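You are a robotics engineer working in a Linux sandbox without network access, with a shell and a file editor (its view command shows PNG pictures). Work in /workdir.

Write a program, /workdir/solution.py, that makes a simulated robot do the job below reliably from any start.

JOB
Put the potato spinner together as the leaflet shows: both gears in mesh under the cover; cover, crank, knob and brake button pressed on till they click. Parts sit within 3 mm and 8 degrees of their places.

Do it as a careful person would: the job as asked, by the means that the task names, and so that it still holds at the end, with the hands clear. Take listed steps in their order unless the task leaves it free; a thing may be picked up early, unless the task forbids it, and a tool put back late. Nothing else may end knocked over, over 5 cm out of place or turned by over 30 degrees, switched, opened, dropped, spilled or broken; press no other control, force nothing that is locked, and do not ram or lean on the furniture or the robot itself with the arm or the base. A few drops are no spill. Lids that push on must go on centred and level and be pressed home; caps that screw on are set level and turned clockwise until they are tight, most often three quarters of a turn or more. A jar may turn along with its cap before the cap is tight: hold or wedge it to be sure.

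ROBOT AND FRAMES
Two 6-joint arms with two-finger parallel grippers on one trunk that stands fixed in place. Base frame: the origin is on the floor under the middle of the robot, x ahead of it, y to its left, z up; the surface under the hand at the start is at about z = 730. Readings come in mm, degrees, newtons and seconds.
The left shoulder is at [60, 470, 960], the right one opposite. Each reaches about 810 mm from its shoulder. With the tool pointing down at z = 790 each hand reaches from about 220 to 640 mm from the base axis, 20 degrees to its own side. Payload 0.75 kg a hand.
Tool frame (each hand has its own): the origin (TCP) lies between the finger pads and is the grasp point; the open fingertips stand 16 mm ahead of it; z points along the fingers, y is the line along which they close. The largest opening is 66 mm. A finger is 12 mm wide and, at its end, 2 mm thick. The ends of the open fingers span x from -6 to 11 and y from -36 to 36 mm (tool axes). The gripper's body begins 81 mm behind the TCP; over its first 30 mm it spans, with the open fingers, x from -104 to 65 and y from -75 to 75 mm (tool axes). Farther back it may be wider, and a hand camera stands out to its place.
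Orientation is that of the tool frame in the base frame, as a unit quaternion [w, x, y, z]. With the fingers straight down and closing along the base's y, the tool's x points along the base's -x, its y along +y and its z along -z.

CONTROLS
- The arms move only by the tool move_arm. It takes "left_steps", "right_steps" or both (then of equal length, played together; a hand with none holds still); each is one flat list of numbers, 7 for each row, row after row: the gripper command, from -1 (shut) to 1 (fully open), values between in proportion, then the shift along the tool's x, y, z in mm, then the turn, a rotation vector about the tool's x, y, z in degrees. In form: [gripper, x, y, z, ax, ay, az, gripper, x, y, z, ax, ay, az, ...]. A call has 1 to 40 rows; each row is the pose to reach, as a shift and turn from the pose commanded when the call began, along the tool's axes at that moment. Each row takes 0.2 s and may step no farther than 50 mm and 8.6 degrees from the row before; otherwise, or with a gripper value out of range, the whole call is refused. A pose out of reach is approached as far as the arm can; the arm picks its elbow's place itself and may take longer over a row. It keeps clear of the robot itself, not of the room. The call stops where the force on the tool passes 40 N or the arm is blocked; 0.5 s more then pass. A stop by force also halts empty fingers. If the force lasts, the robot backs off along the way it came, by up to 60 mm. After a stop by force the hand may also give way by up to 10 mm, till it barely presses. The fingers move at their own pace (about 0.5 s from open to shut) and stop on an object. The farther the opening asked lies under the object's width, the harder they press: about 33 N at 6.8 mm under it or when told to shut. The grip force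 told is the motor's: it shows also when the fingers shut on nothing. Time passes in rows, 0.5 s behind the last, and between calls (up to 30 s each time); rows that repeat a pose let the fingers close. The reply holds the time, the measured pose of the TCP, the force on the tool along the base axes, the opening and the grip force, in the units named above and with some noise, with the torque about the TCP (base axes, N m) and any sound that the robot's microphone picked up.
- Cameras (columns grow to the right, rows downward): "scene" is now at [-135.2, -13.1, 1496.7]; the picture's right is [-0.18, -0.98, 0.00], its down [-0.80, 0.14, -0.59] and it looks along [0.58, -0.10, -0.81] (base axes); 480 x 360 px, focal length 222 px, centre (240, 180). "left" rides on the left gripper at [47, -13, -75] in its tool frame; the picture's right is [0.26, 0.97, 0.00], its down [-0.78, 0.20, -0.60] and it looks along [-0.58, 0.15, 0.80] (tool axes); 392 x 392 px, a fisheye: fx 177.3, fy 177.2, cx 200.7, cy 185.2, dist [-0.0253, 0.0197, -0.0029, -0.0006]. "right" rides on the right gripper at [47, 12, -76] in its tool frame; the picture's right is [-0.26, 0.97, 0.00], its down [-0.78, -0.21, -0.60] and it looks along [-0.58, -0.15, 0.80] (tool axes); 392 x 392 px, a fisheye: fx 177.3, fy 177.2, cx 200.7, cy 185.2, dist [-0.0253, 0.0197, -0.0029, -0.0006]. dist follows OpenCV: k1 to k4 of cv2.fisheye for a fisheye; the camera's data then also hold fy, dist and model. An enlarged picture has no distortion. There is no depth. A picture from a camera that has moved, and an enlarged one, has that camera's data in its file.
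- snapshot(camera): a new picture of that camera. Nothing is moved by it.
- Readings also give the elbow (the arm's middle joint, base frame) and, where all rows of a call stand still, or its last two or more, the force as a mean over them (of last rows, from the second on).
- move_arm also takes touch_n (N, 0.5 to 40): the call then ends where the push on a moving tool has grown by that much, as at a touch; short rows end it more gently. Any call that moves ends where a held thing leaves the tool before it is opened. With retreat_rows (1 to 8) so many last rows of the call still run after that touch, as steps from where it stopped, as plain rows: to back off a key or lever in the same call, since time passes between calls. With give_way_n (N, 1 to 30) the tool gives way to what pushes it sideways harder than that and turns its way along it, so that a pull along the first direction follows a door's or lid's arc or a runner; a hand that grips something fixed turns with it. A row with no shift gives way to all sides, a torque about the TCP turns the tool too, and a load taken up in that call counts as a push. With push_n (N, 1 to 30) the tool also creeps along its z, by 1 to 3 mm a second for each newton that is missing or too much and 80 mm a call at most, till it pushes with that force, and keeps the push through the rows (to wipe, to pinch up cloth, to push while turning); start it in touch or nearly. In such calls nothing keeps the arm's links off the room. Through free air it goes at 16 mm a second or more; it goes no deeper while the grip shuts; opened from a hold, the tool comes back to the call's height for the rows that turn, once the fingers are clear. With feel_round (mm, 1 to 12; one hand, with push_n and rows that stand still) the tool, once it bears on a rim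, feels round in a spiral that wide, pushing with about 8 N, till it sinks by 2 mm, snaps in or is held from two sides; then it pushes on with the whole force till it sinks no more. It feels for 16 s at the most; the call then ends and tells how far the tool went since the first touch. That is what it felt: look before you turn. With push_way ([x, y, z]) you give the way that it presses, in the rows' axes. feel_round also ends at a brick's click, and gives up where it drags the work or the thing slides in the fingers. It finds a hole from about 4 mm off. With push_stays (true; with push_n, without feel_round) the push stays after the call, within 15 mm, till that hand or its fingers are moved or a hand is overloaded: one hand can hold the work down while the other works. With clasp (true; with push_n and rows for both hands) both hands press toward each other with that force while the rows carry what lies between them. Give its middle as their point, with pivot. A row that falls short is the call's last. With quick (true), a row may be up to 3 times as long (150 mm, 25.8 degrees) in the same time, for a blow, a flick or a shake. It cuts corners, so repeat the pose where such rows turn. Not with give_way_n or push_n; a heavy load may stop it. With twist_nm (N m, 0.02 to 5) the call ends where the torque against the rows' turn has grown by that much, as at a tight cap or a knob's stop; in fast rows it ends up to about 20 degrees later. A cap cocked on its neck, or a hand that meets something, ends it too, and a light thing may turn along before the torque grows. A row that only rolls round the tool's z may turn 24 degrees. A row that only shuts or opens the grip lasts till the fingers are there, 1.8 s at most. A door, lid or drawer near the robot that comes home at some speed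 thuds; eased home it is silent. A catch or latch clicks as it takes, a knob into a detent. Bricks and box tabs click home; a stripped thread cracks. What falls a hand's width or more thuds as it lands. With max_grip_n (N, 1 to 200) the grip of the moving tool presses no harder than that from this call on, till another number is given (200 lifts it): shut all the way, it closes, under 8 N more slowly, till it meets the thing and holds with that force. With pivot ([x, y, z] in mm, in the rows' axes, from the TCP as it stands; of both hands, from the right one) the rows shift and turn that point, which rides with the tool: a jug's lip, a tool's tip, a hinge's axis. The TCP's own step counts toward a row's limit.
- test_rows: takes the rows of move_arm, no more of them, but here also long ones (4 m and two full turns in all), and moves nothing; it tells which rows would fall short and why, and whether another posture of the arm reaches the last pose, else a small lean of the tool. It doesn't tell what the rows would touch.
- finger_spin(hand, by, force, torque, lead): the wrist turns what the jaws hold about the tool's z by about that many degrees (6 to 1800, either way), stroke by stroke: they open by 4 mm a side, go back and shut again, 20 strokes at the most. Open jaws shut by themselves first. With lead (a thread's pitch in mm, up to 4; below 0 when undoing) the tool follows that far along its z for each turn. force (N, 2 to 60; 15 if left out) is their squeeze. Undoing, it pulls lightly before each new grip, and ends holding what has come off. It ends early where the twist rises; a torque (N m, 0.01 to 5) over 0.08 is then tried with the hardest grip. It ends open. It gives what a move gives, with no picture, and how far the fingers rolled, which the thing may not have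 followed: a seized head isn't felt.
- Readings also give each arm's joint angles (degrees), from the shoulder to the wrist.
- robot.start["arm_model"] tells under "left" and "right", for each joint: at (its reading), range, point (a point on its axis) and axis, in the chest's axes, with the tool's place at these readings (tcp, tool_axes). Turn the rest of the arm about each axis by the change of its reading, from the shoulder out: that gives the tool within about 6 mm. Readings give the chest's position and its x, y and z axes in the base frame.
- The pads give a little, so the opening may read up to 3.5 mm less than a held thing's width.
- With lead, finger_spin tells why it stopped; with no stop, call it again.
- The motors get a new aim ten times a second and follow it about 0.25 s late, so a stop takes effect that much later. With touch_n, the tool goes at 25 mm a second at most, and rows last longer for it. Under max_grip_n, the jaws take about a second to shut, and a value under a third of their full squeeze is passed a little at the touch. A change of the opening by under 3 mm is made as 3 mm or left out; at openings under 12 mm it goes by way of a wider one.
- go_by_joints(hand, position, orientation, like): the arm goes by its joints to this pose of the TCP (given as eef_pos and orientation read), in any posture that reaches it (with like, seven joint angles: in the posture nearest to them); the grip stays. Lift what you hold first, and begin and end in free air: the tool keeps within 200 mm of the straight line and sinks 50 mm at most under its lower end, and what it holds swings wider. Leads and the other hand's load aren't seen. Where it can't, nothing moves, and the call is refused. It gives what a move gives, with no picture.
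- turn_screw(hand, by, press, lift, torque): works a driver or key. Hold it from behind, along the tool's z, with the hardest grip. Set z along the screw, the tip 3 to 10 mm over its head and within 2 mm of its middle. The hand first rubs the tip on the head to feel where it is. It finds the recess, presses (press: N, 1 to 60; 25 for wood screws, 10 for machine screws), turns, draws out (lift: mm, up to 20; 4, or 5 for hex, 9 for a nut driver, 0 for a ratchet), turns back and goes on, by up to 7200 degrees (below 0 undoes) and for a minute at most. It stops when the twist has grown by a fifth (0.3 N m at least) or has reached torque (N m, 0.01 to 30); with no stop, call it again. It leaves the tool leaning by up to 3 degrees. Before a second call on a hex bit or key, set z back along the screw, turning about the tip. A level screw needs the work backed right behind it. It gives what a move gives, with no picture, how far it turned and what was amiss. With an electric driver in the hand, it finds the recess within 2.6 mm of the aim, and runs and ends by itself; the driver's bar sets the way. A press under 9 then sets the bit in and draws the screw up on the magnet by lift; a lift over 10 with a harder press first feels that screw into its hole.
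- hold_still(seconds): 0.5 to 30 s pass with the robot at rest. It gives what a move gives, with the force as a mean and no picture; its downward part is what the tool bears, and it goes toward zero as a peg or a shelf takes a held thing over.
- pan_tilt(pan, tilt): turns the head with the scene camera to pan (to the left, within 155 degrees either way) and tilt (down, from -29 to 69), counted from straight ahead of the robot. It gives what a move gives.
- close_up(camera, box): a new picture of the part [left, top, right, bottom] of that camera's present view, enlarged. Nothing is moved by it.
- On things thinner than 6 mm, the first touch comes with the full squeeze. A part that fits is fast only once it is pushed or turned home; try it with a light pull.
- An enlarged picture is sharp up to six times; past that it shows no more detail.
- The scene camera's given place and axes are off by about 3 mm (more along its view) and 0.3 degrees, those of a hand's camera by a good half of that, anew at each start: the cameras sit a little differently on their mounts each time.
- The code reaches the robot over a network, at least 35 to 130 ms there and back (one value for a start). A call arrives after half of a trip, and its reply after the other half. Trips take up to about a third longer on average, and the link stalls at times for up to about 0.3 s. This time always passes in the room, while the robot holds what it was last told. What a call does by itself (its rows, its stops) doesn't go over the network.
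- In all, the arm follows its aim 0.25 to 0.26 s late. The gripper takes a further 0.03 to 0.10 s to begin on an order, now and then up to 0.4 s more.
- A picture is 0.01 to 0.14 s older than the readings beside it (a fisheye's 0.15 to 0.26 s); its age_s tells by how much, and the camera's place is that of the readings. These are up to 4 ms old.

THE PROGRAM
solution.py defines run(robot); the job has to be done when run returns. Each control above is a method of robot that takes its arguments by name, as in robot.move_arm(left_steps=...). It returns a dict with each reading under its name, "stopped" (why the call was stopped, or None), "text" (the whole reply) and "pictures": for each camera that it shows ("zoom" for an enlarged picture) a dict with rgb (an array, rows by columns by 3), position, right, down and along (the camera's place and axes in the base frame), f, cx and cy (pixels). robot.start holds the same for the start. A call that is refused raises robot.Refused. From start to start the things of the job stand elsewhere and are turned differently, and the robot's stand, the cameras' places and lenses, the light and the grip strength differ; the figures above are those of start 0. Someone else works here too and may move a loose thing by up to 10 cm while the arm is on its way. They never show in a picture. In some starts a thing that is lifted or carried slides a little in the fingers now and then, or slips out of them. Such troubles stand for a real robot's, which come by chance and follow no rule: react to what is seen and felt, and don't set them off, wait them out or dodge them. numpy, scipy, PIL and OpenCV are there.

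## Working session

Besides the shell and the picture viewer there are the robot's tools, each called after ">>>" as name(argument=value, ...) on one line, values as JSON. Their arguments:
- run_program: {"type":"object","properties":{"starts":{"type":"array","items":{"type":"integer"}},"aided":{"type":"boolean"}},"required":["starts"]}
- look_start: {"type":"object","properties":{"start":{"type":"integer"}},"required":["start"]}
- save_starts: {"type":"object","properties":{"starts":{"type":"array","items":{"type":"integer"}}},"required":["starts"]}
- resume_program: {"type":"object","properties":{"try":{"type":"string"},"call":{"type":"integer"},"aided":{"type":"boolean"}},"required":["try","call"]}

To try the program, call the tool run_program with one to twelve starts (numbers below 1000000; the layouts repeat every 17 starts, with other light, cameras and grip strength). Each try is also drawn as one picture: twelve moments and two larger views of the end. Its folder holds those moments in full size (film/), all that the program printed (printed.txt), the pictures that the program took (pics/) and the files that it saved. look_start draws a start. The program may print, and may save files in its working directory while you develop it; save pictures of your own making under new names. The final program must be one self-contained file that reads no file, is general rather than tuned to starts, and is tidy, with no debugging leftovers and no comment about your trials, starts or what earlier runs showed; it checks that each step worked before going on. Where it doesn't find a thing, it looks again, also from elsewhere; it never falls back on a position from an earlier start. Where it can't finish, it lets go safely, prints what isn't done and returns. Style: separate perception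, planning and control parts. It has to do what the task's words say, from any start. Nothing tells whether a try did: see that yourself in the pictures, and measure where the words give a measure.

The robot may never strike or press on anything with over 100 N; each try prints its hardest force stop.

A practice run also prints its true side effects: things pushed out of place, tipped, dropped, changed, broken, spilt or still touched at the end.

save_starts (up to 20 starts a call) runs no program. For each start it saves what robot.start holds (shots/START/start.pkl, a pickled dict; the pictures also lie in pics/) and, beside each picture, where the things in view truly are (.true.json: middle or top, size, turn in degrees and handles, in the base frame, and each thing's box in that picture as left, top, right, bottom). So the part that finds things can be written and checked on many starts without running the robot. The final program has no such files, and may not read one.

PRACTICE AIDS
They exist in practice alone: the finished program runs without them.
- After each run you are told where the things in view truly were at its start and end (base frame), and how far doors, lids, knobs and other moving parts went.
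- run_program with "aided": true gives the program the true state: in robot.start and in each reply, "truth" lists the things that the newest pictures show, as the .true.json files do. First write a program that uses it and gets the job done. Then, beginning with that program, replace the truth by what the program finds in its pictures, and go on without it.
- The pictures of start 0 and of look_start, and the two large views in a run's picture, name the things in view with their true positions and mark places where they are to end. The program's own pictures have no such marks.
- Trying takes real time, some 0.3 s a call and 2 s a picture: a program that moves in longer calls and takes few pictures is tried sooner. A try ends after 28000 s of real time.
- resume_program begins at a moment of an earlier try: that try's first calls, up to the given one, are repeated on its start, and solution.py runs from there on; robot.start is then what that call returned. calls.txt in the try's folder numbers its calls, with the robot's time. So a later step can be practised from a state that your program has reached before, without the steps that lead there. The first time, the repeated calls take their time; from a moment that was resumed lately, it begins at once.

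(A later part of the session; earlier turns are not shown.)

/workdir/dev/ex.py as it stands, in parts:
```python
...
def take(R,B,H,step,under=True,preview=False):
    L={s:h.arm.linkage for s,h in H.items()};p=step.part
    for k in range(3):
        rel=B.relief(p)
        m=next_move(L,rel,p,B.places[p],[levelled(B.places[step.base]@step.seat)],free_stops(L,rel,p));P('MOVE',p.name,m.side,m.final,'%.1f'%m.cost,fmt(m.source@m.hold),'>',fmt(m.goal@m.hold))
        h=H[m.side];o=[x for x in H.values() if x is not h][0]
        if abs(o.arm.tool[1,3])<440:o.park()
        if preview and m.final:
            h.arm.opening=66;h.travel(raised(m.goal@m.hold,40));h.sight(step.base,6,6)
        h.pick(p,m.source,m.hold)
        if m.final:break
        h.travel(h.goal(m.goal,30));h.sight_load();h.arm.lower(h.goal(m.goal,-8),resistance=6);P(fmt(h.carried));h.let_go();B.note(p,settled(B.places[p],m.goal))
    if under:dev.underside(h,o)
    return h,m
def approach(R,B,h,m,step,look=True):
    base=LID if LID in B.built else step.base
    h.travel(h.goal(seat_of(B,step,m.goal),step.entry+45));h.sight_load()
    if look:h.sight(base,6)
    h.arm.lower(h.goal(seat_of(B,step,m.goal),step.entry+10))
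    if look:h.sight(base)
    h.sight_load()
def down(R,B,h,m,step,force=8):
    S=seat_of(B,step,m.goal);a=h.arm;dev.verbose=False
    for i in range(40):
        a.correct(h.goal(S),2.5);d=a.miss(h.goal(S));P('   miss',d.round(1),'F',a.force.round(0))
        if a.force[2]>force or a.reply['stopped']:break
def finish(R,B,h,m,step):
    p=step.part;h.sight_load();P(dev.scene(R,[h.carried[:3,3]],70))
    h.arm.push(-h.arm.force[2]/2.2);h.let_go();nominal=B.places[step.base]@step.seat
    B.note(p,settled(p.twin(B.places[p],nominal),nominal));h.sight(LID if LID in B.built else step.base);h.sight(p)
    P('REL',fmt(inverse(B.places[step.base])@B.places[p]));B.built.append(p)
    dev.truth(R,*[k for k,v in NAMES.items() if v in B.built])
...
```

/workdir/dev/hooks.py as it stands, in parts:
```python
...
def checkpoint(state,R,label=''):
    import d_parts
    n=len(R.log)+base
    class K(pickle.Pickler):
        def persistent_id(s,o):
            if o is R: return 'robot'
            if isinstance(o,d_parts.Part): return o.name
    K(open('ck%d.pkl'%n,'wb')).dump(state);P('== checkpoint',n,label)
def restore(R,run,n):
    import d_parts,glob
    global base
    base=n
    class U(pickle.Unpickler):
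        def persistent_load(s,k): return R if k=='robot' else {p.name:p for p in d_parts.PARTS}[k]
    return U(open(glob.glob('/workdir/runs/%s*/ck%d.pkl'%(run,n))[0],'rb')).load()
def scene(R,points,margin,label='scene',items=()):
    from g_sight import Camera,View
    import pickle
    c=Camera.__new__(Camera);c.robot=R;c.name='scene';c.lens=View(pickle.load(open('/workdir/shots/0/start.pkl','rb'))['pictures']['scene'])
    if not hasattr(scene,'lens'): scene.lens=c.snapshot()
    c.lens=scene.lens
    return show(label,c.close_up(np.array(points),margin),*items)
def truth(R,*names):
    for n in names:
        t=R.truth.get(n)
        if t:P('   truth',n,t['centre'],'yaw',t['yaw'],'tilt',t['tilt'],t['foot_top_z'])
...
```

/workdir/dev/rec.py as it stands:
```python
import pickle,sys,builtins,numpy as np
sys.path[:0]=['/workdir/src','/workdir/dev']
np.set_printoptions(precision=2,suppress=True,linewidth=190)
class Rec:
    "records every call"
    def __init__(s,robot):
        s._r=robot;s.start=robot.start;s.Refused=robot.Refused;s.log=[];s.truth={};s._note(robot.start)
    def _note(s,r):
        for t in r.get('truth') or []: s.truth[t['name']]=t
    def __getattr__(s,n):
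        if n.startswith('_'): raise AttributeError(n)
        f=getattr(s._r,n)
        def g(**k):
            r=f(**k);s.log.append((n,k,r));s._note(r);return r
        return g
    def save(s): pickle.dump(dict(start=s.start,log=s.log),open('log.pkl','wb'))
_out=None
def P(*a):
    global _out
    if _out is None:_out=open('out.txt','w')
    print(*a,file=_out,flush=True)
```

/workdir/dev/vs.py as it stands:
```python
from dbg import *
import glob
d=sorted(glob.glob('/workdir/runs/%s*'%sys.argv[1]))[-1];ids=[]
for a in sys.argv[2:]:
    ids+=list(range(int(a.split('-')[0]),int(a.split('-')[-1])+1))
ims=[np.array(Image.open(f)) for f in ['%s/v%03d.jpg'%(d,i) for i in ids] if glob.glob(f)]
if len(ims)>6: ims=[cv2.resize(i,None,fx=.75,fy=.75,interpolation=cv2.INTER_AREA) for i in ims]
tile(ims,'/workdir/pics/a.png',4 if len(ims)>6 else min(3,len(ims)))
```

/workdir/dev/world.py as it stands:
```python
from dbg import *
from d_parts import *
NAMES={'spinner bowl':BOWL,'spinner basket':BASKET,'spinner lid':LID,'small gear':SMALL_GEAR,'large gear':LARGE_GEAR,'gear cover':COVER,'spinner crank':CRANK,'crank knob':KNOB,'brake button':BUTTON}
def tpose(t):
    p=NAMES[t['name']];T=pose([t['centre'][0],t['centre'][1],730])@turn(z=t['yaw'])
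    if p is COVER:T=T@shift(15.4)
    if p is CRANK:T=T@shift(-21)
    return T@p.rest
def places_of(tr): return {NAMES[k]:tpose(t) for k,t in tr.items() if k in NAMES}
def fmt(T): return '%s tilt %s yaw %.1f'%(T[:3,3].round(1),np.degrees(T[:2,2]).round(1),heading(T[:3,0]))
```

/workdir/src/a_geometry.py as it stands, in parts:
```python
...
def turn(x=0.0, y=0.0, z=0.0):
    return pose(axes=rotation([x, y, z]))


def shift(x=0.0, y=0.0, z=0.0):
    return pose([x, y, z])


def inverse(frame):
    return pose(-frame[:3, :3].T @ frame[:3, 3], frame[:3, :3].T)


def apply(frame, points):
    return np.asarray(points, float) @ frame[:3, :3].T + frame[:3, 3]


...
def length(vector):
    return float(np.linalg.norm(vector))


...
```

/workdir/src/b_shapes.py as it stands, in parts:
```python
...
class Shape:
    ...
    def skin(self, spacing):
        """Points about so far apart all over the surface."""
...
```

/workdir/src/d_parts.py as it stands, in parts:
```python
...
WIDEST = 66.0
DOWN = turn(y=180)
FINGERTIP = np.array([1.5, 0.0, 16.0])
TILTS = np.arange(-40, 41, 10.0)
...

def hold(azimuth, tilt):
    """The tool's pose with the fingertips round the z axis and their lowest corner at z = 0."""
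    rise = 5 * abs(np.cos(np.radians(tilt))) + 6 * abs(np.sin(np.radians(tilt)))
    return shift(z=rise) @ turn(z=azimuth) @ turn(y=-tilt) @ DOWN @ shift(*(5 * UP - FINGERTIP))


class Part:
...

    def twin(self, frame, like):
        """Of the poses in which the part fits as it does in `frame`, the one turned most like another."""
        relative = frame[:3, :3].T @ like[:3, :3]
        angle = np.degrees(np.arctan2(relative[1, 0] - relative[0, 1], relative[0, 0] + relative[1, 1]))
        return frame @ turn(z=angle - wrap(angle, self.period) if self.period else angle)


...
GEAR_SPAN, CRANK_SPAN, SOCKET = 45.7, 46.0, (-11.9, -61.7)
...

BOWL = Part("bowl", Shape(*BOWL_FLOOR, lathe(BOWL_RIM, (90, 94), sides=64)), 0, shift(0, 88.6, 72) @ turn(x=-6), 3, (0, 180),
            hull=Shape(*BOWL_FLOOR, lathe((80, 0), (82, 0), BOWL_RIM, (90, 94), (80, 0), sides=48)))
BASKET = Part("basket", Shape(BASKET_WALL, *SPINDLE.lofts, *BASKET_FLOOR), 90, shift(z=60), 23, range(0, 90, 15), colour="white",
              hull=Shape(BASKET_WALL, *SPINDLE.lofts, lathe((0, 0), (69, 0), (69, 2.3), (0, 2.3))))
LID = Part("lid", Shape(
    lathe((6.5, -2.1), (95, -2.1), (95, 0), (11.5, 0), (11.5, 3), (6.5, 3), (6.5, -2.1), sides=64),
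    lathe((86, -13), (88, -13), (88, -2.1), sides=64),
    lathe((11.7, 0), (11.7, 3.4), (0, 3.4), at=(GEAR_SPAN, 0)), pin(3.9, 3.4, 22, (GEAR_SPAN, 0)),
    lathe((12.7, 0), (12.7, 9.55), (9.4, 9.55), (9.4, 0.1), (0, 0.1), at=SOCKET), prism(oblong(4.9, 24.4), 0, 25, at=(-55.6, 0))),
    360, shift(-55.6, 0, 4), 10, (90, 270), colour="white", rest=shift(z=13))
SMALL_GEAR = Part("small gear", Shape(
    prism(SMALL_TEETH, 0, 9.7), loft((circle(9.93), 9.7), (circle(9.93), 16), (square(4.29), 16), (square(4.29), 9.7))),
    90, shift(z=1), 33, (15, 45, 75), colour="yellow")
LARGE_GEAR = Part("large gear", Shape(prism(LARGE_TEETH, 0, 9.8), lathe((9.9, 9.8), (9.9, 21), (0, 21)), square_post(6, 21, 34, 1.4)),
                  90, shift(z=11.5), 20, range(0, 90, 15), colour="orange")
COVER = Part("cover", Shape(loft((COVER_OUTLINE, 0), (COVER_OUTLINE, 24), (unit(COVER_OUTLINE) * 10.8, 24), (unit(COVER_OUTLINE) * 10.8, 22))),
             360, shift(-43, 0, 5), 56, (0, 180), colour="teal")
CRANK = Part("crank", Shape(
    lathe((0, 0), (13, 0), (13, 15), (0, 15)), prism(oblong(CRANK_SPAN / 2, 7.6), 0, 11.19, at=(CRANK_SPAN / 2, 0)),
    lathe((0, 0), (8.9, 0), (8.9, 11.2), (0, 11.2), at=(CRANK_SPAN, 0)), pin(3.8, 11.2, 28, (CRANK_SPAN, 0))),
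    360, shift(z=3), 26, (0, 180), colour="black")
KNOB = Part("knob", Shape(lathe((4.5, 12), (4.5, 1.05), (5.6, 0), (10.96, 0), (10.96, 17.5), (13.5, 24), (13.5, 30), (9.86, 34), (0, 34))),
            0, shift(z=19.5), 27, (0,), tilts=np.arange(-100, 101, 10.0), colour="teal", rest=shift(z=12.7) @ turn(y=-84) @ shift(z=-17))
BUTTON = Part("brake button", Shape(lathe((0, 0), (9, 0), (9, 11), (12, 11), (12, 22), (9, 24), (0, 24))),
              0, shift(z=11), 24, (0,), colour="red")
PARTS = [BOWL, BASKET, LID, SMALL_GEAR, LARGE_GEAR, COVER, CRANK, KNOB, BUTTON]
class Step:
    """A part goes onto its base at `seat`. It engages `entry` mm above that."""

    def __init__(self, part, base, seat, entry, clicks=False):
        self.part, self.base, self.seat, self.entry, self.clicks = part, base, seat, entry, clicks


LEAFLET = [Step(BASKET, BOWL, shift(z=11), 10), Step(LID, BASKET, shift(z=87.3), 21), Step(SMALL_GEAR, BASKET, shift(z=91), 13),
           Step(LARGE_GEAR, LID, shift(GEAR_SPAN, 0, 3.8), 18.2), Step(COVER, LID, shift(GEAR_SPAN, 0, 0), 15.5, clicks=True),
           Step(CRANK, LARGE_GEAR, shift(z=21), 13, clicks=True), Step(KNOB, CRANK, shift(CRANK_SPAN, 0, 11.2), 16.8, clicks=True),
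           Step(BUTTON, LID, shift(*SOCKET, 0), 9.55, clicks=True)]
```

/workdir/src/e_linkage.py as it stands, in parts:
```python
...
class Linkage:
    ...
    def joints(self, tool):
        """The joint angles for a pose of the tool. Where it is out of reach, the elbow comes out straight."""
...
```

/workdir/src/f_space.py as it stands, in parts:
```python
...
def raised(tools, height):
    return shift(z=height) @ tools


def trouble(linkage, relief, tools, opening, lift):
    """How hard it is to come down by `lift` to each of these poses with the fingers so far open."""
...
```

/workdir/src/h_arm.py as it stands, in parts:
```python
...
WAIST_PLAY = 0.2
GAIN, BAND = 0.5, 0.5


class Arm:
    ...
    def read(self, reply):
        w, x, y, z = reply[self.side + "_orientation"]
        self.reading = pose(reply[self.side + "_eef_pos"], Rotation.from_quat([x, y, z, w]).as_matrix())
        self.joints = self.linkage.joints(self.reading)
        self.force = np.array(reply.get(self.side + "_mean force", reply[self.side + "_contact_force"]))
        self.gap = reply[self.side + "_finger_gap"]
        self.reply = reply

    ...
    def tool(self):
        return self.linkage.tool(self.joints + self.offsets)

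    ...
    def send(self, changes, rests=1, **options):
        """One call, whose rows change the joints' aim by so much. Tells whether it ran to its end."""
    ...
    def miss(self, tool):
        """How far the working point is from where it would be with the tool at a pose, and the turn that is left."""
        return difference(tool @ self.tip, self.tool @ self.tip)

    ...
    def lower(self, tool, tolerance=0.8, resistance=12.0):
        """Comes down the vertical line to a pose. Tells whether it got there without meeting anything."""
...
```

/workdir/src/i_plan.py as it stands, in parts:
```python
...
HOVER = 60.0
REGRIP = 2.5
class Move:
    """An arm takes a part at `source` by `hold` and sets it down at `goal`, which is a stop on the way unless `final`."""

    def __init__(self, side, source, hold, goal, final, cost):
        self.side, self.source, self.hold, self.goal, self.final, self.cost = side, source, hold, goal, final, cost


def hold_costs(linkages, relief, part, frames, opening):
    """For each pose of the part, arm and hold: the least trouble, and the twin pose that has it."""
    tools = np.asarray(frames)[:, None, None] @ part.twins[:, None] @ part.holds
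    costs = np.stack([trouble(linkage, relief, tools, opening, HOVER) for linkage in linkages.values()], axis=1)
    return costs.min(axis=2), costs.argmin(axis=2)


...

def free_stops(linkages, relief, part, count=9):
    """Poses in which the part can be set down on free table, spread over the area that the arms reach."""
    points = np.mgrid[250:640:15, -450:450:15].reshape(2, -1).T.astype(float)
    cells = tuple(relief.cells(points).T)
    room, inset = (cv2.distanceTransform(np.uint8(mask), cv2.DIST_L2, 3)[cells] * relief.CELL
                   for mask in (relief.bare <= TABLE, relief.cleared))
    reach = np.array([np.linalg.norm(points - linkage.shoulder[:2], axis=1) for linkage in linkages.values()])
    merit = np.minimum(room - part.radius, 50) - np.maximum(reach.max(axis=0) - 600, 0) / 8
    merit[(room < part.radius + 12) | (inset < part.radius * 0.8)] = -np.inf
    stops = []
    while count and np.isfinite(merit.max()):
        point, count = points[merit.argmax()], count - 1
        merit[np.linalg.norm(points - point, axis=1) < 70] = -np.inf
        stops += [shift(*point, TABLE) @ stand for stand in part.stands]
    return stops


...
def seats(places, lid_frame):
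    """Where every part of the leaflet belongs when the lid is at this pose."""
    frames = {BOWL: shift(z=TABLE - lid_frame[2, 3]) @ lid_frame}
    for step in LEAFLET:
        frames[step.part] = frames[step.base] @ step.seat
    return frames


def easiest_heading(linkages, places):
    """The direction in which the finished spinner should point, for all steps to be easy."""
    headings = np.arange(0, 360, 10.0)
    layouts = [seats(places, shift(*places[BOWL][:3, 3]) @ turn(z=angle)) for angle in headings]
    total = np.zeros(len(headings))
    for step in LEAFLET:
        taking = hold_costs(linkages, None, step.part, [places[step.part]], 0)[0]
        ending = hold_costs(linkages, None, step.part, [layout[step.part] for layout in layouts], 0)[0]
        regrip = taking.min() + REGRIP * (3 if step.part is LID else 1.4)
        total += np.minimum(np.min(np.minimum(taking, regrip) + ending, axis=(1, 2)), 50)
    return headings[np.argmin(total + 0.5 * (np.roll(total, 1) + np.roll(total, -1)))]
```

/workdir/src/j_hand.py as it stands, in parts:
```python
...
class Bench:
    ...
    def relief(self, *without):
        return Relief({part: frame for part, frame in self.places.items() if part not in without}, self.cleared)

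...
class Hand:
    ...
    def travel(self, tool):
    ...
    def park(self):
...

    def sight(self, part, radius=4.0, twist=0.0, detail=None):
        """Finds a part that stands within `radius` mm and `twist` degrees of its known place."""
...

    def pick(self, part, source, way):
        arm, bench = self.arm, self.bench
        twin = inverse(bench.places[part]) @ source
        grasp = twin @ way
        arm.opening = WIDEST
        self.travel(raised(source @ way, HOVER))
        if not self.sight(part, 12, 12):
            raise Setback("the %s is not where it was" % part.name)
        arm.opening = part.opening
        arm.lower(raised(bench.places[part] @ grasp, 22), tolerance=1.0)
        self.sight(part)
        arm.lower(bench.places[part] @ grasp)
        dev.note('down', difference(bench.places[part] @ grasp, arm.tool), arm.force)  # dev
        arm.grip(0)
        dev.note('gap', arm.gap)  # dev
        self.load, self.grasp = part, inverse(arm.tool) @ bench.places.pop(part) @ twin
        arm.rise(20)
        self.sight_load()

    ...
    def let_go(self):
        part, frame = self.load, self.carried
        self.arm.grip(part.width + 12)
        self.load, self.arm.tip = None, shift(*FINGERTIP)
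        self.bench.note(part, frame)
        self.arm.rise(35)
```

```bash
cd /workdir && python - <<'E'
s=open('src/d_parts.py').read()
a=s.index('def hold(azimuth');b=s.index('    def twin(')
s=s[:a]+'''class Grip:
    """The fingers close across `width` mm round the z axis of `frame`, with their lowest corner at its origin."""

    def __init__(self, frame, width, azimuths, tilts=TILTS, makeshift=False):
        self.width, self.opening, self.makeshift = width, min(WIDEST, width + 14), makeshift
        self.holds = np.array([frame @ self._hold(azimuth, tilt) for azimuth in azimuths for tilt in tilts])

    @staticmethod
    def _hold(azimuth, tilt):
        rise = 5 * abs(np.cos(np.radians(tilt))) + 6 * abs(np.sin(np.radians(tilt)))
        return shift(z=rise) @ turn(z=azimuth) @ turn(y=-tilt) @ DOWN @ shift(*(5 * UP - FINGERTIP))


class Part:
    """`period` is the turn after which it fits again (0: any turn). `rest` is its pose when it lies on the table."""

    def __init__(self, name, shape, period, grips, colour=None, rest=np.eye(4), hull=None):
        self.name, self.shape, self.period, self.grips, self.colour, self.rest = name, shape, period, grips, colour, rest
        self.hull = hull or shape
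        self.skin = self.hull.skin(max(4.0, self.hull.radius / 10))
        self.twins = np.array([turn(z=angle) for angle in np.arange(0, 360, period or 15)])
        self.ways = [(grip, hold) for grip in grips for hold in grip.holds]
        self.middle = apply(rest, self.hull.middle) * [1, 1, 0]
        self.radius = np.linalg.norm((apply(rest, self.hull.points) - self.middle)[:, :2], axis=1).max()
        self.lies = rest[2, 2] < 0.5
        self.stands = [turn(z=angle) @ shift(*-self.middle) @ rest for angle in np.arange(0, 360 if self.lies else period or 1, 15)]
        self.stands += [np.eye(4)] * int(self.lies)

'''+s[b:]
for o,n in [("shift(0, 88.6, 72) @ turn(x=-6), 3, (0, 180),","[Grip(shift(0, 88.6, 72) @ turn(x=-6), 3, (0, 180))],"),
 ("shift(z=60), 23, range(0, 90, 15),","[Grip(shift(z=56), 23, range(0, 90, 15))],"),
 ("shift(-55.6, 0, 4), 10, (90, 270),","[Grip(shift(-55.6, 0, 4), 10, (90, 270))],"),
 ("shift(z=1), 33, (15, 45, 75),","[Grip(shift(z=1), 33, (15, 45, 75))],"),
 ("shift(z=11.5), 20, range(0, 90, 15),","[Grip(shift(z=11.5), 20, range(0, 90, 15))],"),
 ("shift(-43, 0, 5), 56, (0, 180),","[Grip(shift(-43, 0, 5), 56, (0, 180))],"),
 ("shift(z=3), 26, (0, 180),","[Grip(shift(z=3), 26, (-15, 0, 15, 165, 180, 195)),\n          Grip(shift(CRANK_SPAN, 0, 14), 8, range(0, 360, 30), makeshift=True)],"),
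 ("shift(z=19.5), 27, (0,), tilts=np.arange(-100, 101, 10.0),","[Grip(shift(z=19.5), 27, (0,), np.arange(-100, 101, 10.0))],"),
 ("shift(z=11), 24, (0,),","[Grip(shift(z=11), 24, (0,))],")]:
    assert o in s,o
    s=s.replace(o,n)
s=s.replace('''"""A part goes onto its base at `seat`. It engages `entry` mm above that."""

    def __init__(self, part, base, seat, entry, clicks=False):
        self.part, self.base, self.seat, self.entry, self.clicks = part, base, seat, entry, clicks''','''"""A part goes onto its base at `seat`. It engages `entry` mm above that, and clicks when it is pressed at `spot`."""

    def __init__(self, part, base, seat, entry, spot=None):
        self.part, self.base, self.seat, self.entry, self.spot = part, base, seat, entry, spot''')
s=s.replace("15.5, clicks=True","15.5, (-25, 0, 24)").replace("13, clicks=True","13, (0, 0, 15)").replace("16.8, clicks=True","16.8, (0, 0, 34)").replace("9.55, clicks=True","9.55, (0, 0, 24)")
open('src/d_parts.py','w').write(s)

s=open('src/i_plan.py').read()
s=s.replace('''    def __init__(self, side, source, hold, goal, final, cost):
        self.side, self.source, self.hold, self.goal, self.final, self.cost = side, source, hold, goal, final, cost''','''    def __init__(self, side, source, grip, hold, goal, final, cost):
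        self.side, self.source, self.grip, self.hold, self.goal, self.final, self.cost = side, source, grip, hold, goal, final, cost''')
a=s.index('def hold_costs');b=s.index('def free_stops')
s=s[:a]+'''def hold_costs(linkages, relief, part, frames):
    """For each pose of the part, arm and way to hold it: the least trouble, and the twin pose that has it."""
    twins = np.asarray(frames)[:, None, None] @ part.twins[:, None]
    costs = np.stack([np.concatenate([trouble(linkage, relief, twins @ grip.holds, grip.opening, HOVER) + grip.makeshift
                                      for grip in part.grips], axis=-1) for linkage in linkages.values()], axis=1)
    return costs.min(axis=2), costs.argmin(axis=2)


def next_move(linkages, relief, part, frame, goals, stops):
    """The first move on the easiest way to one of the goals, with up to two regrips at the stops."""
    taking, twins = hold_costs(linkages, relief, part, [frame])
    ending, end_twins = hold_costs(linkages, relief, part, goals)
    ending[..., [grip.makeshift for grip, _ in part.ways]] = np.inf
    ends = list(goals)
    if len(stops) and np.min(taking + ending) > REGRIP:
        stopping, stop_twins = hold_costs(linkages, relief, part, stops)
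        ahead = ending.min(axis=0)
        for _ in range(2):
            by_stop = stopping + REGRIP + np.min(stopping + ahead, axis=(1, 2), keepdims=True)
            ahead = np.minimum(ahead, by_stop.min(axis=0))
        ending, end_twins, ends = np.r_[ending, by_stop], np.r_[end_twins, stop_twins], [*goals, *stops]
    total = taking + ending
    end, arm, way = np.unravel_index(total.argmin(), total.shape)
    if np.isinf(total.min()):
        return None
    return Move(list(linkages)[arm], frame @ part.twins[twins[0, arm, way]], *part.ways[way],
                ends[end] @ part.twins[end_twins[end, arm, way]], end < len(goals), total.min())


def poke(linkage, relief, point):
    """The easiest pose in which the shut fingers press on a point, the corner that touches it, and the trouble."""
    turns = [(azimuth, tilt) for azimuth in range(0, 360, 15) for tilt in TILTS]
    corners = [shift(*FINGERTIP) @ shift(5 * np.sign(tilt)) for _, tilt in turns]
    tools = np.array([shift(*point) @ turn(z=azimuth) @ turn(y=-tilt) @ DOWN @ inverse(corner)
                      for (azimuth, tilt), corner in zip(turns, corners)])
    cost = trouble(linkage, relief, raised(tools, 2), 0, HOVER) + (linkage.joints(tools)[:, 5] / 120) ** 2
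    return tools[cost.argmin()], corners[cost.argmin()], cost.min()


'''+s[b:]
s=s.replace("[places[step.part]], 0)","[places[step.part]])").replace("for layout in layouts], 0)","for layout in layouts])")
open('src/i_plan.py','w').write(s)

s=open('src/h_arm.py').read()
s=s.replace("GAIN, BAND = 0.5, 0.5","GAIN, BAND = 0.5, 0.5\nSTIFFNESS = np.array([0.75, 3.5, 3.5, 0.18, 0.65, 0.18])")
s+='''
    def lean(self, force):
        """Changes the aim so that the working point presses down by `force` N more."""
        heights = [(self.linkage.tool(self.joints + step) @ self.tip)[2, 3] for step in np.r_[np.zeros((1, 6)), np.eye(6) / 100]]
        levers = np.degrees(np.array(heights[1:]) - heights[0]) / 10
        change = -force * levers / STIFFNESS
        count = int(np.ceil(np.abs(change).max() / 1.5))
        return self.send([change * (row + 1) / count for row in range(count)], rests=2)
'''
open('src/h_arm.py','w').write(s)
s=open('src/j_hand.py').read()
s=s.replace("def pick(self, part, source, way):\n        arm, bench = self.arm, self.bench","def pick(self, part, move):\n        arm, bench, source, way = self.arm, self.bench, move.source, move.hold")
s=s.replace("arm.opening = part.opening","arm.opening = move.grip.opening").replace("self.arm.grip(part.width + 12)","self.arm.grip(self.arm.gap + 15)")
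open('src/j_hand.py','w').write(s)
s=open('dev/ex.py').read()
s=s.replace("h.pick(p,m.source,m.hold)","h.pick(p,m)")
s+='''
def click(R,B,H,step):
    pt=apply(B.places[step.part],step.spot);rel=B.relief()
    c={s:poke(h.arm.linkage,rel,pt) for s,h in H.items()};s=min(c,key=lambda s:c[s][2]);T,corner,cost=c[s];h=H[s];a=h.arm
    o=[x for x in H.values() if x is not h][0]
    if abs(o.arm.tool[1,3])<440:o.park()
    P('poke',s,fmt(T),cost)
    a.opening=66;h.travel(raised(T,35));h.sight(LID,4);T=shift(*(apply(B.places[step.part],step.spot)-pt))@T
    a.grip(0);a.tip=corner;a.lower(raised(T,4));a.lower(raised(T,-6),resistance=6);P('touch',a.miss(T).round(1),a.force.round(0));tot=0
    for i in range(14):
        df=min(5,(35-length(a.force))*.8+1);tot+=df
        ok=a.lean(df);P('   lean',a.miss(T).round(1),'F',a.force.round(0),a.reply.get('heard'))
        if not ok or length(a.force)>34 or a.reply.get('heard'):break
    P(dev.scene(R,[pt],110))
    if ok:a.lean(-tot-4)
    a.rise(30);a.tip=shift(*FINGERTIP);a.grip(66);h.sight(LID)
    dev.truth(R,*[k for k,v in NAMES.items() if v in B.built])
'''
open('dev/ex.py','w').write(s)
E
cat > solution.py <<'E'
import sys; sys.path.insert(0,'/workdir/dev')
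from ex import *
def run(robot):
    R=Rec(robot);B,H=dev.restore(R,'021',510)
    B.places.update(seats(B.places,shift(463,2,828)@turn(z=127)) and {p:T for p,T in seats(B.places,shift(464,2.5,828)@turn(z=127)).items() if p in B.built})
    try:
        click(R,B,H,LEAFLET[4]);dev.checkpoint((B,H),R)
        for step in LEAFLET[5:6]:
            h,m=take(R,B,H,step,under=step.part is CRANK,preview=True)
            approach(R,B,h,m,step,look=step.part is not COVER)
            dev.checkpoint((B,H,m),R)
            down(R,B,h,m,step);finish(R,B,h,m,step)
            dev.checkpoint((B,H),R)
            click(R,B,H,step);dev.checkpoint((B,H),R)
    finally: R.save()
E
python - <<'E'
import sys; sys.path.insert(0,'/workdir/dev')
from ex import *
T=turn(y=-20)@DOWN
for x in(5,-5):print(x,apply(T,FINGERTIP+[x,0,0]))
E
```

```text
5 [ -0.64   0.   -17.26]
-5 [  8.76   0.   -13.84]
```

>>> resume_program(try="021_start0", call=510, aided=true)

```text
start 0: the program ran to its end; ended at 948 s after 183 calls; force stops 0; side effects: none; picture: runs/022_start0/film.png
truly, at the start (base frame, mm): spinner bowl middle [490.0, 43.0, 777.0], turned -91.0 degrees; spinner basket middle [523.0, 249.0, 782.0], turned 83.0 degrees; spinner lid middle [472.0, -266.0, 749.0], turned -7.0 degrees; small gear middle [261.0, -9.0, 738.0], turned 25.0 degrees; large gear middle [300.0, 86.0, 747.0], turned -168.0 degrees; gear cover middle [292.0, 229.0, 742.0], turned 146.0 degrees; spinner crank middle [327.0, -10.0, 744.0], turned 74.0 degrees; crank knob middle [297.0, -224.0, 743.0], turned 121.0 degrees; brake button middle [309.0, -133.0, 742.0], turned -158.0 degrees; yellow silk gerbera middle [335.0, -512.0, 759.0], turned 106.0 degrees
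truly, at the end (base frame, mm): spinner bowl middle [464.0, 0.0, 777.0], turned -7.0 degrees; spinner basket middle [464.0, 0.0, 793.0], turned -52.0 degrees; spinner lid middle [465.0, -1.0, 835.0], turned 127.0 degrees; large gear middle [437.0, 35.0, 849.0], turned 128.0 degrees; gear cover middle [447.0, 23.0, 841.0], turned 129.0 degrees; spinner crank middle [424.0, 51.0, 868.0], turned 128.0 degrees; crank knob middle [297.0, -224.0, 743.0], turned 121.0 degrees; brake button middle [309.0, -133.0, 742.0], turned -158.0 degrees; yellow silk gerbera middle [335.0, -512.0, 759.0], turned 106.0 degrees; yellow silk gerbera middle [445.0, -512.0, 759.0], turned 106.0 degrees; wooden flower rest middle [390.0, -542.0, 746.0], turned -90.0 degrees; yellow silk gerbera middle [280.0, -572.0, 759.0], turned -74.0 degrees; yellow silk gerbera middle [390.0, -572.0, 759.0], turned -74.0 degrees; spinner leaflet middle [730.0, -78.0, 863.0], turned -94.0 degrees; yellow silk gerbera middle [500.0, -572.0, 759.0], turned -74.0 degrees; marble foot middle [400.0, -785.0, 745.0], turned 0.0 degrees
```

```bash
cd /workdir && cut -c1-170 runs/022_start0/out.txt | grep -v -e '->' -e 'truth spinner b'; python dev/vs.py 022 1-20
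```

```text
poke left [452.   18.6 869.6] tilt [ 13.9 -13.9] yaw 135.0 0.5135062731892956
512 l sight lid v1 score 0.70 n 500 [463.1   2.7 827.7] tilt [ 0.1 -0.1] yaw 128.1 d [-0.9  0.2 -0.6  0.1  0.1  1.1]
touch [-1.1  0.8 -2.1  0.2  0.3 -0. ] [ 1. -3.  7.]
   lean [-1.4  1.2 -1.7  0.6  0.3  0. ] F [ 3. -4. 11.] None
   lean [-0.6  0.4 -1.7  0.5  0.  -0.3] F [ 2. -2. 15.] None
    525 l heard: snap
   lean [-0.2  0.1 -0.9  0.8 -0.5 -0.5] F [ 2. -2. 20.] snap
v2
536 l sight lid v3 score 0.70 n 504 [464.5   2.  827.2] tilt [-0.1  0.1] yaw 128.3 d [ 1.2 -0.6 -0.5 -0.2 -0.2  0.2]
   truth spinner lid [463.0, 1.0, 835.0] yaw 127.0 tilt 0 [816.0, 854.0]
   truth small gear [463.0, 1.0, 840.0] yaw 128.0 tilt 0 [832.0, 848.0]
   truth large gear [435.0, 37.0, 849.0] yaw 127.0 tilt 0 [832.0, 866.0]
   truth gear cover [445.0, 25.0, 841.0] yaw 129.0 tilt 0 [829.0, 853.0]
== checkpoint 536 
MOVE crank right False 7.3 [334.1  13.4 761.6] tilt [27.5 -8. ] yaw 163.7 > [271.9 124.5 761.6] tilt [-7.4 27.7] yaw -75.0
542 r sight crank v4 score 0.66 n 352 [325.6 -30.6 728.9] tilt [ 0.2 -0. ] yaw 73.5 d [ 0.4  1.2 -1.1  0.   0.2 -0.1]
551 r sight crank v5 score 0.73 n 452 [326.  -30.7 729.8] tilt [-0.1  0.3] yaw 73.6 d [-0.2  0.1  0.4 -0.2 -0.2  0. ]
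down [-0.74 -0.26 -0.68  0.07  0.12  0.43] [-1.  -6.7  3. ]
gap 6.5
568 r held crank v6 score 0.70 n 277 [325.3 -32.3 750.2] tilt [-0.2  1. ] yaw 71.9 d [-0.2  0.8  0.9 -0.4 -0.1 -1.8]
571 r held crank v7 score 0.54 n 245 [314.3 148.8 780.9] tilt [-1.1  1.5] yaw -162.2 d [-0.5  1.9  0.7 -2.7 -0.5  2.2]
[316.3 142.5 731.3] tilt [-0.2 -0. ] yaw -165.1
MOVE crank left True 0.4 [315.9 142.3 750.1] tilt [8.6 5. ] yaw -150.1 > [435.8  38.1 872. ] tilt [ 8.  -5.9] yaw 143.3
592 l sight large gear v8 score 0.66 n 804 [436.6  37.7 831.3] tilt [-0.  -0.1] yaw 128.6 d [ 0.4 -0.1  0.4  0.1  0.1  0.2]
594 l sight crank v9 score 0.68 n 357 [308.1 141.8 729.9] tilt [0.2 0.1] yaw -164.1 d [-8.1 -0.7 -0.1 -0.1  0.2  1. ]
602 l sight crank v10 score 0.63 n 447 [308.3 142.1 729.4] tilt [ 0.4 -0.1] yaw -164.1 d [ 0.1  0.4 -0.5  0.1  0.2  0. ]
down [ 0.36 -0.3  -0.74  0.15  0.1   0.09] [-1.5 -0.2  2.5]
gap 24.8
616 l held crank v11 score 0.59 n 468 [308.6 141.7 752.3] tilt [-0.2  0.2] yaw -163.2 d [-0.7  0.7 -0.1  0.4 -0.1  0.6]
underside v12 [394.6  64.7 962.4] tilt [-14.2  54.4] yaw -153.8
630 l held crank v13 score 0.57 n 469 [430.6  32.8 906.8] tilt [ 0.6 -0.4] yaw 128.0 d [-1.2 -0.3 -0.5  0.2  0.2  0.1]
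631 l sight lid v14 score 0.65 n 439 [464.4   2.2 826.8] tilt [0.4 0.3] yaw 128.9 d [-0.7  0.3 -0.7 -0.3  0.4  0.4]
642 l sight lid v15 score 0.71 n 411 [464.5   1.9 827. ] tilt [0.1 0.5] yaw 128.5 d [ 0.1 -0.4  0.1 -0.2 -0.3 -0.5]
643 l held crank v16 score 0.57 n 465 [435.8  39.3 872.7] tilt [ 0.1 -0.1] yaw 129.0 d [-0.   0.5  0.2 -0.   0.1 -0.1]
== checkpoint 643 
   miss [  0.2  -1.3 -20.5  -0.   -0.   -0.4] F [ 2. -2.  2.]
   miss [ -0.2  -0.9 -18.6   0.    0.1  -0.4] F [1. 1. 2.]
   miss [  0.2  -1.  -15.5  -0.2  -0.1  -0.4] F [-3.  4.  0.]
   miss [  0.3   0.2 -13.6  -0.1  -0.1  -0.4] F [-1.  1.  2.]
   miss [ -0.    0.7 -11.4  -0.    0.1  -0.5] F [ 1. -2.  3.]
   miss [ -0.2   1.2 -10.7   0.1   0.1  -0.4] F [ 0. -1.  3.]
   miss [ 0.2  0.4 -7.1  0.1  0.1 -0.4] F [ 0. -2.  2.]
   miss [ 0.1  0.2 -4.4  0.1  0.1 -0.4] F [-2.  1.  2.]
   miss [-0.1  0.7 -3.5  0.1  0.1 -0.4] F [ 0. -1.  6.]
   miss [-0.7  1.  -3.3  0.3  0.4 -0.4] F [ 0. -2.  9.]
654 l held crank v17 score 0.56 n 465 [436.5  36.6 854.6] tilt [ 0.4 -0.1] yaw 128.9 d [-0.2 -0.3 -0.3  0.4  0.7 -0.1]
v18
664 l sight lid v19 score 0.70 n 493 [465.2   1.6 827.7] tilt [0.1 0.1] yaw 128.7 d [ 0.6 -0.3  0.7  0.3  0.   0.1]
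665 l sight crank v20 score 0.61 n 450 [436.4  36.8 855. ] tilt [ 0.2 -0.3] yaw 129.0 d [-0.1  0.2  3.4  0.8  0.2  0.1]
REL [-0.3  0.5 23.4] tilt [-0.4  0.1] yaw 0.3
   truth spinner lid [463.0, 0.0, 835.0] yaw 127.0 tilt 0 [816.0, 854.0]
   truth small gear [464.0, 0.0, 840.0] yaw 128.0 tilt 0 [832.0, 848.0]
   truth large gear [436.0, 36.0, 849.0] yaw 128.0 tilt 0 [832.0, 866.0]
   truth gear cover [445.0, 25.0, 841.0] yaw 129.0 tilt 0 [829.0, 853.0]
   truth spinner crank [423.0, 53.0, 869.0] yaw 128.0 tilt 0 [855.0, 883.0]
== checkpoint 665 
poke left [436.9  36.2 887.1] tilt [ 13.9 -13.9] yaw 135.0 0.5123363917274137
667 l sight lid v21 score 0.65 n 462 [465.4   1.1 827.8] tilt [-0.   0.2] yaw 128.5 d [ 0.2 -0.4  0.2 -0.1 -0.1 -0.2]
touch [-2.   1.7 -0.9  0.5  0.6  0.1] [ 2. -2. 12.]
   lean [-1.8  1.6 -0.7  0.7  0.5 -0. ] F [ 2. -0. 14.] None
   lean [-1.4  1.5 -0.6  0.7  0.4 -0.2] F [ 2. -0. 18.] None
    684 l heard: snap
   lean [-0.1  0.7  0.8  0.5 -0.1 -0.3] F [ 2. -1. 23.] snap
v22
693 l sight lid v23 score 0.62 n 442 [466.    0.1 827.9] tilt [-0.4  0.1] yaw 128.4 d [ 0.7 -1.2  0.   0.1 -0.3 -0.1]
   truth spinner lid [465.0, -1.0, 835.0] yaw 127.0 tilt 0 [816.0, 854.0]
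   truth small gear [465.0, -1.0, 840.0] yaw 128.0 tilt 0 [832.0, 848.0]
   truth large gear [437.0, 35.0, 849.0] yaw 128.0 tilt 0 [832.0, 866.0]
   truth gear cover [447.0, 23.0, 841.0] yaw 129.0 tilt 0 [829.0, 853.0]
   truth spinner crank [424.0, 51.0, 868.0] yaw 128.0 tilt 0 [854.0, 882.0]
== checkpoint 693 
```

```bash
cd /workdir && python dev/vs.py 022 1 2 6 7 12 13 15 22
```

```text
(no output)
```

View /workdir/pics/a.png

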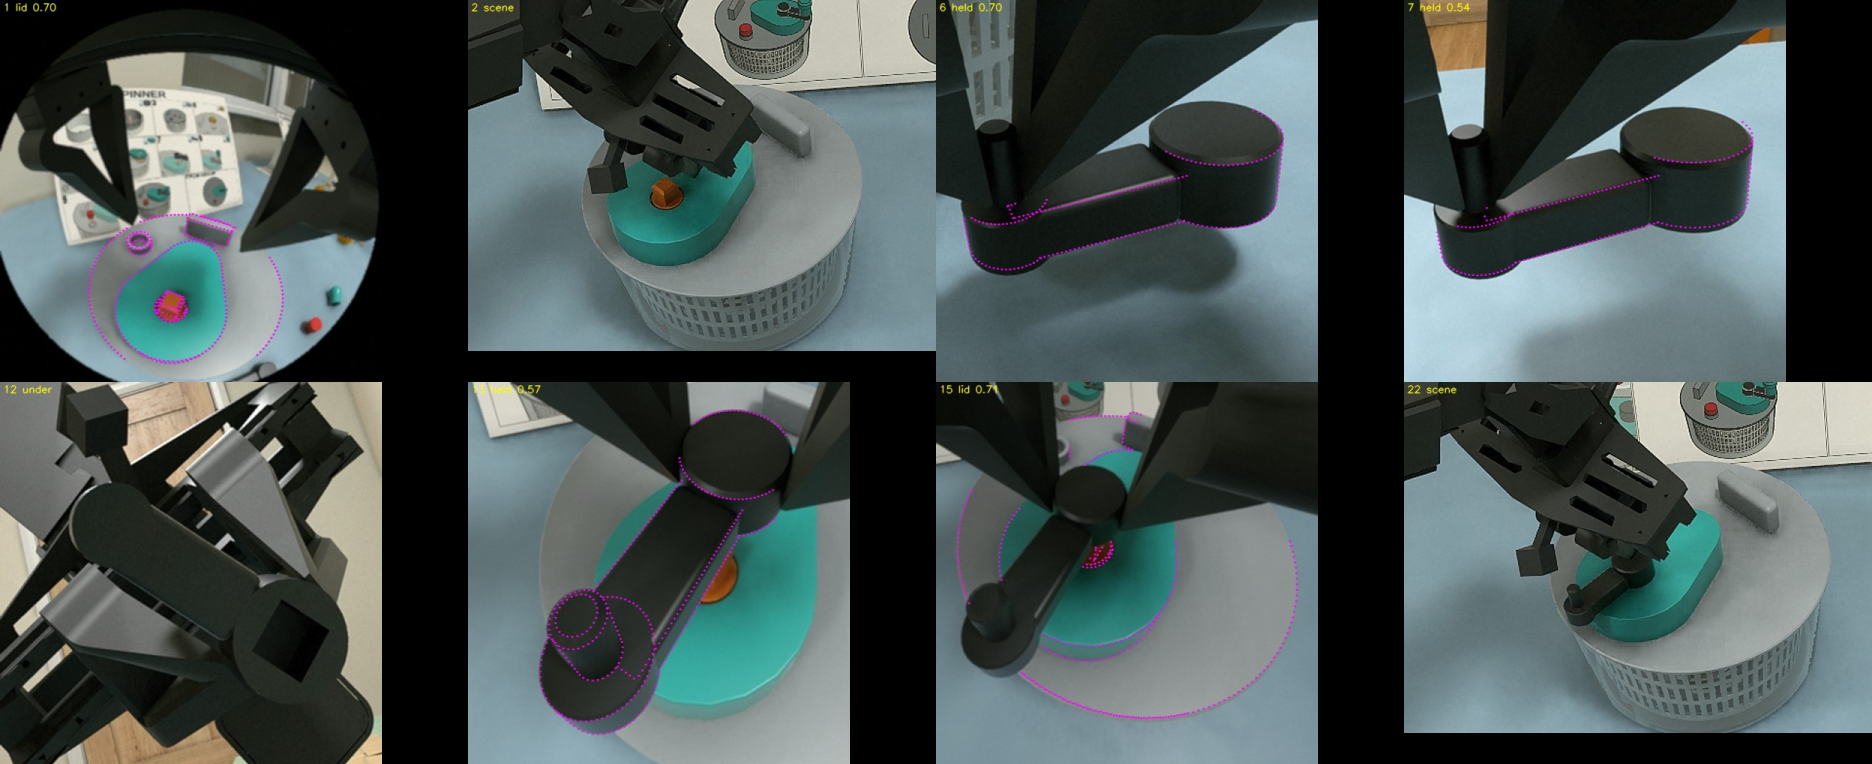

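```bash
cd /workdir && python - <<'E'
s=open('src/d_parts.py').read()
s=s.replace("shift(z=87.3), 21","shift(z=88), 21").replace("shift(GEAR_SPAN, 0, 3.8), 18.2","shift(GEAR_SPAN, 0, 3.2), 18.8").replace("LARGE_GEAR, shift(z=21), 13","LARGE_GEAR, shift(z=22), 12").replace("shift(CRANK_SPAN, 0, 14)","shift(CRANK_SPAN, 0, 16)")
open('src/d_parts.py','w').write(s)
E
cat > solution.py <<'E'
import sys; sys.path.insert(0,'/workdir/dev')
from ex import *
def run(robot):
    R=Rec(robot);B,H=dev.restore(R,'022',693)
    try:
        for step in LEAFLET[6:]:
            h,m=take(R,B,H,step,under=False,preview=True)
            approach(R,B,h,m,step,look=step.part is not COVER)
            dev.checkpoint((B,H,m),R)
            down(R,B,h,m,step,6);finish(R,B,h,m,step)
            dev.checkpoint((B,H),R)
            click(R,B,H,step);dev.checkpoint((B,H),R)
        for h in H.values():h.park()
    finally: R.save()
E
```

```text
(no output)
```

>>> resume_program(try="022_start0", call=693, aided=true)

```text
start 0: the program ran to its end; ended at 1210 s after 208 calls; force stops 0; side effects: none; picture: runs/023_start0/film.png
truly, at the start (base frame, mm): spinner bowl middle [490.0, 43.0, 777.0], turned -91.0 degrees; spinner basket middle [523.0, 249.0, 782.0], turned 83.0 degrees; spinner lid middle [472.0, -266.0, 749.0], turned -7.0 degrees; small gear middle [261.0, -9.0, 738.0], turned 25.0 degrees; large gear middle [300.0, 86.0, 747.0], turned -168.0 degrees; gear cover middle [292.0, 229.0, 742.0], turned 146.0 degrees; spinner crank middle [327.0, -10.0, 744.0], turned 74.0 degrees; crank knob middle [297.0, -224.0, 743.0], turned 121.0 degrees; brake button middle [309.0, -133.0, 742.0], turned -158.0 degrees; yellow silk gerbera middle [335.0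, -512.0, 759.0], turned 106.0 degrees
truly, at the end (base frame, mm): spinner bowl middle [464.0, 0.0, 777.0], turned -7.0 degrees; spinner basket middle [464.0, 0.0, 793.0], turned -52.0 degrees; spinner lid middle [465.0, -1.0, 835.0], turned 127.0 degrees; gear cover middle [447.0, 24.0, 841.0], turned 129.0 degrees; spinner crank middle [424.0, 53.0, 868.0], turned 128.0 degrees; crank knob middle [408.0, 73.0, 882.0], turned -168.0 degrees; brake button middle [522.0, 27.0, 841.0], turned 177.0 degrees; yellow silk gerbera middle [335.0, -512.0, 759.0], turned 106.0 degrees; wooden flower rest middle [390.0, -542.0, 746.0], turned -90.0 degrees; yellow silk gerbera middle [445.0, -512.0, 759.0], turned 106.0 degrees; yellow silk gerbera middle [280.0, -572.0, 759.0], turned -74.0 degrees; yellow silk gerbera middle [390.0, -572.0, 759.0], turned -74.0 degrees; yellow silk gerbera middle [500.0, -572.0, 759.0], turned -74.0 degrees; marble foot middle [400.0, -785.0, 745.0], turned 0.0 degrees
```

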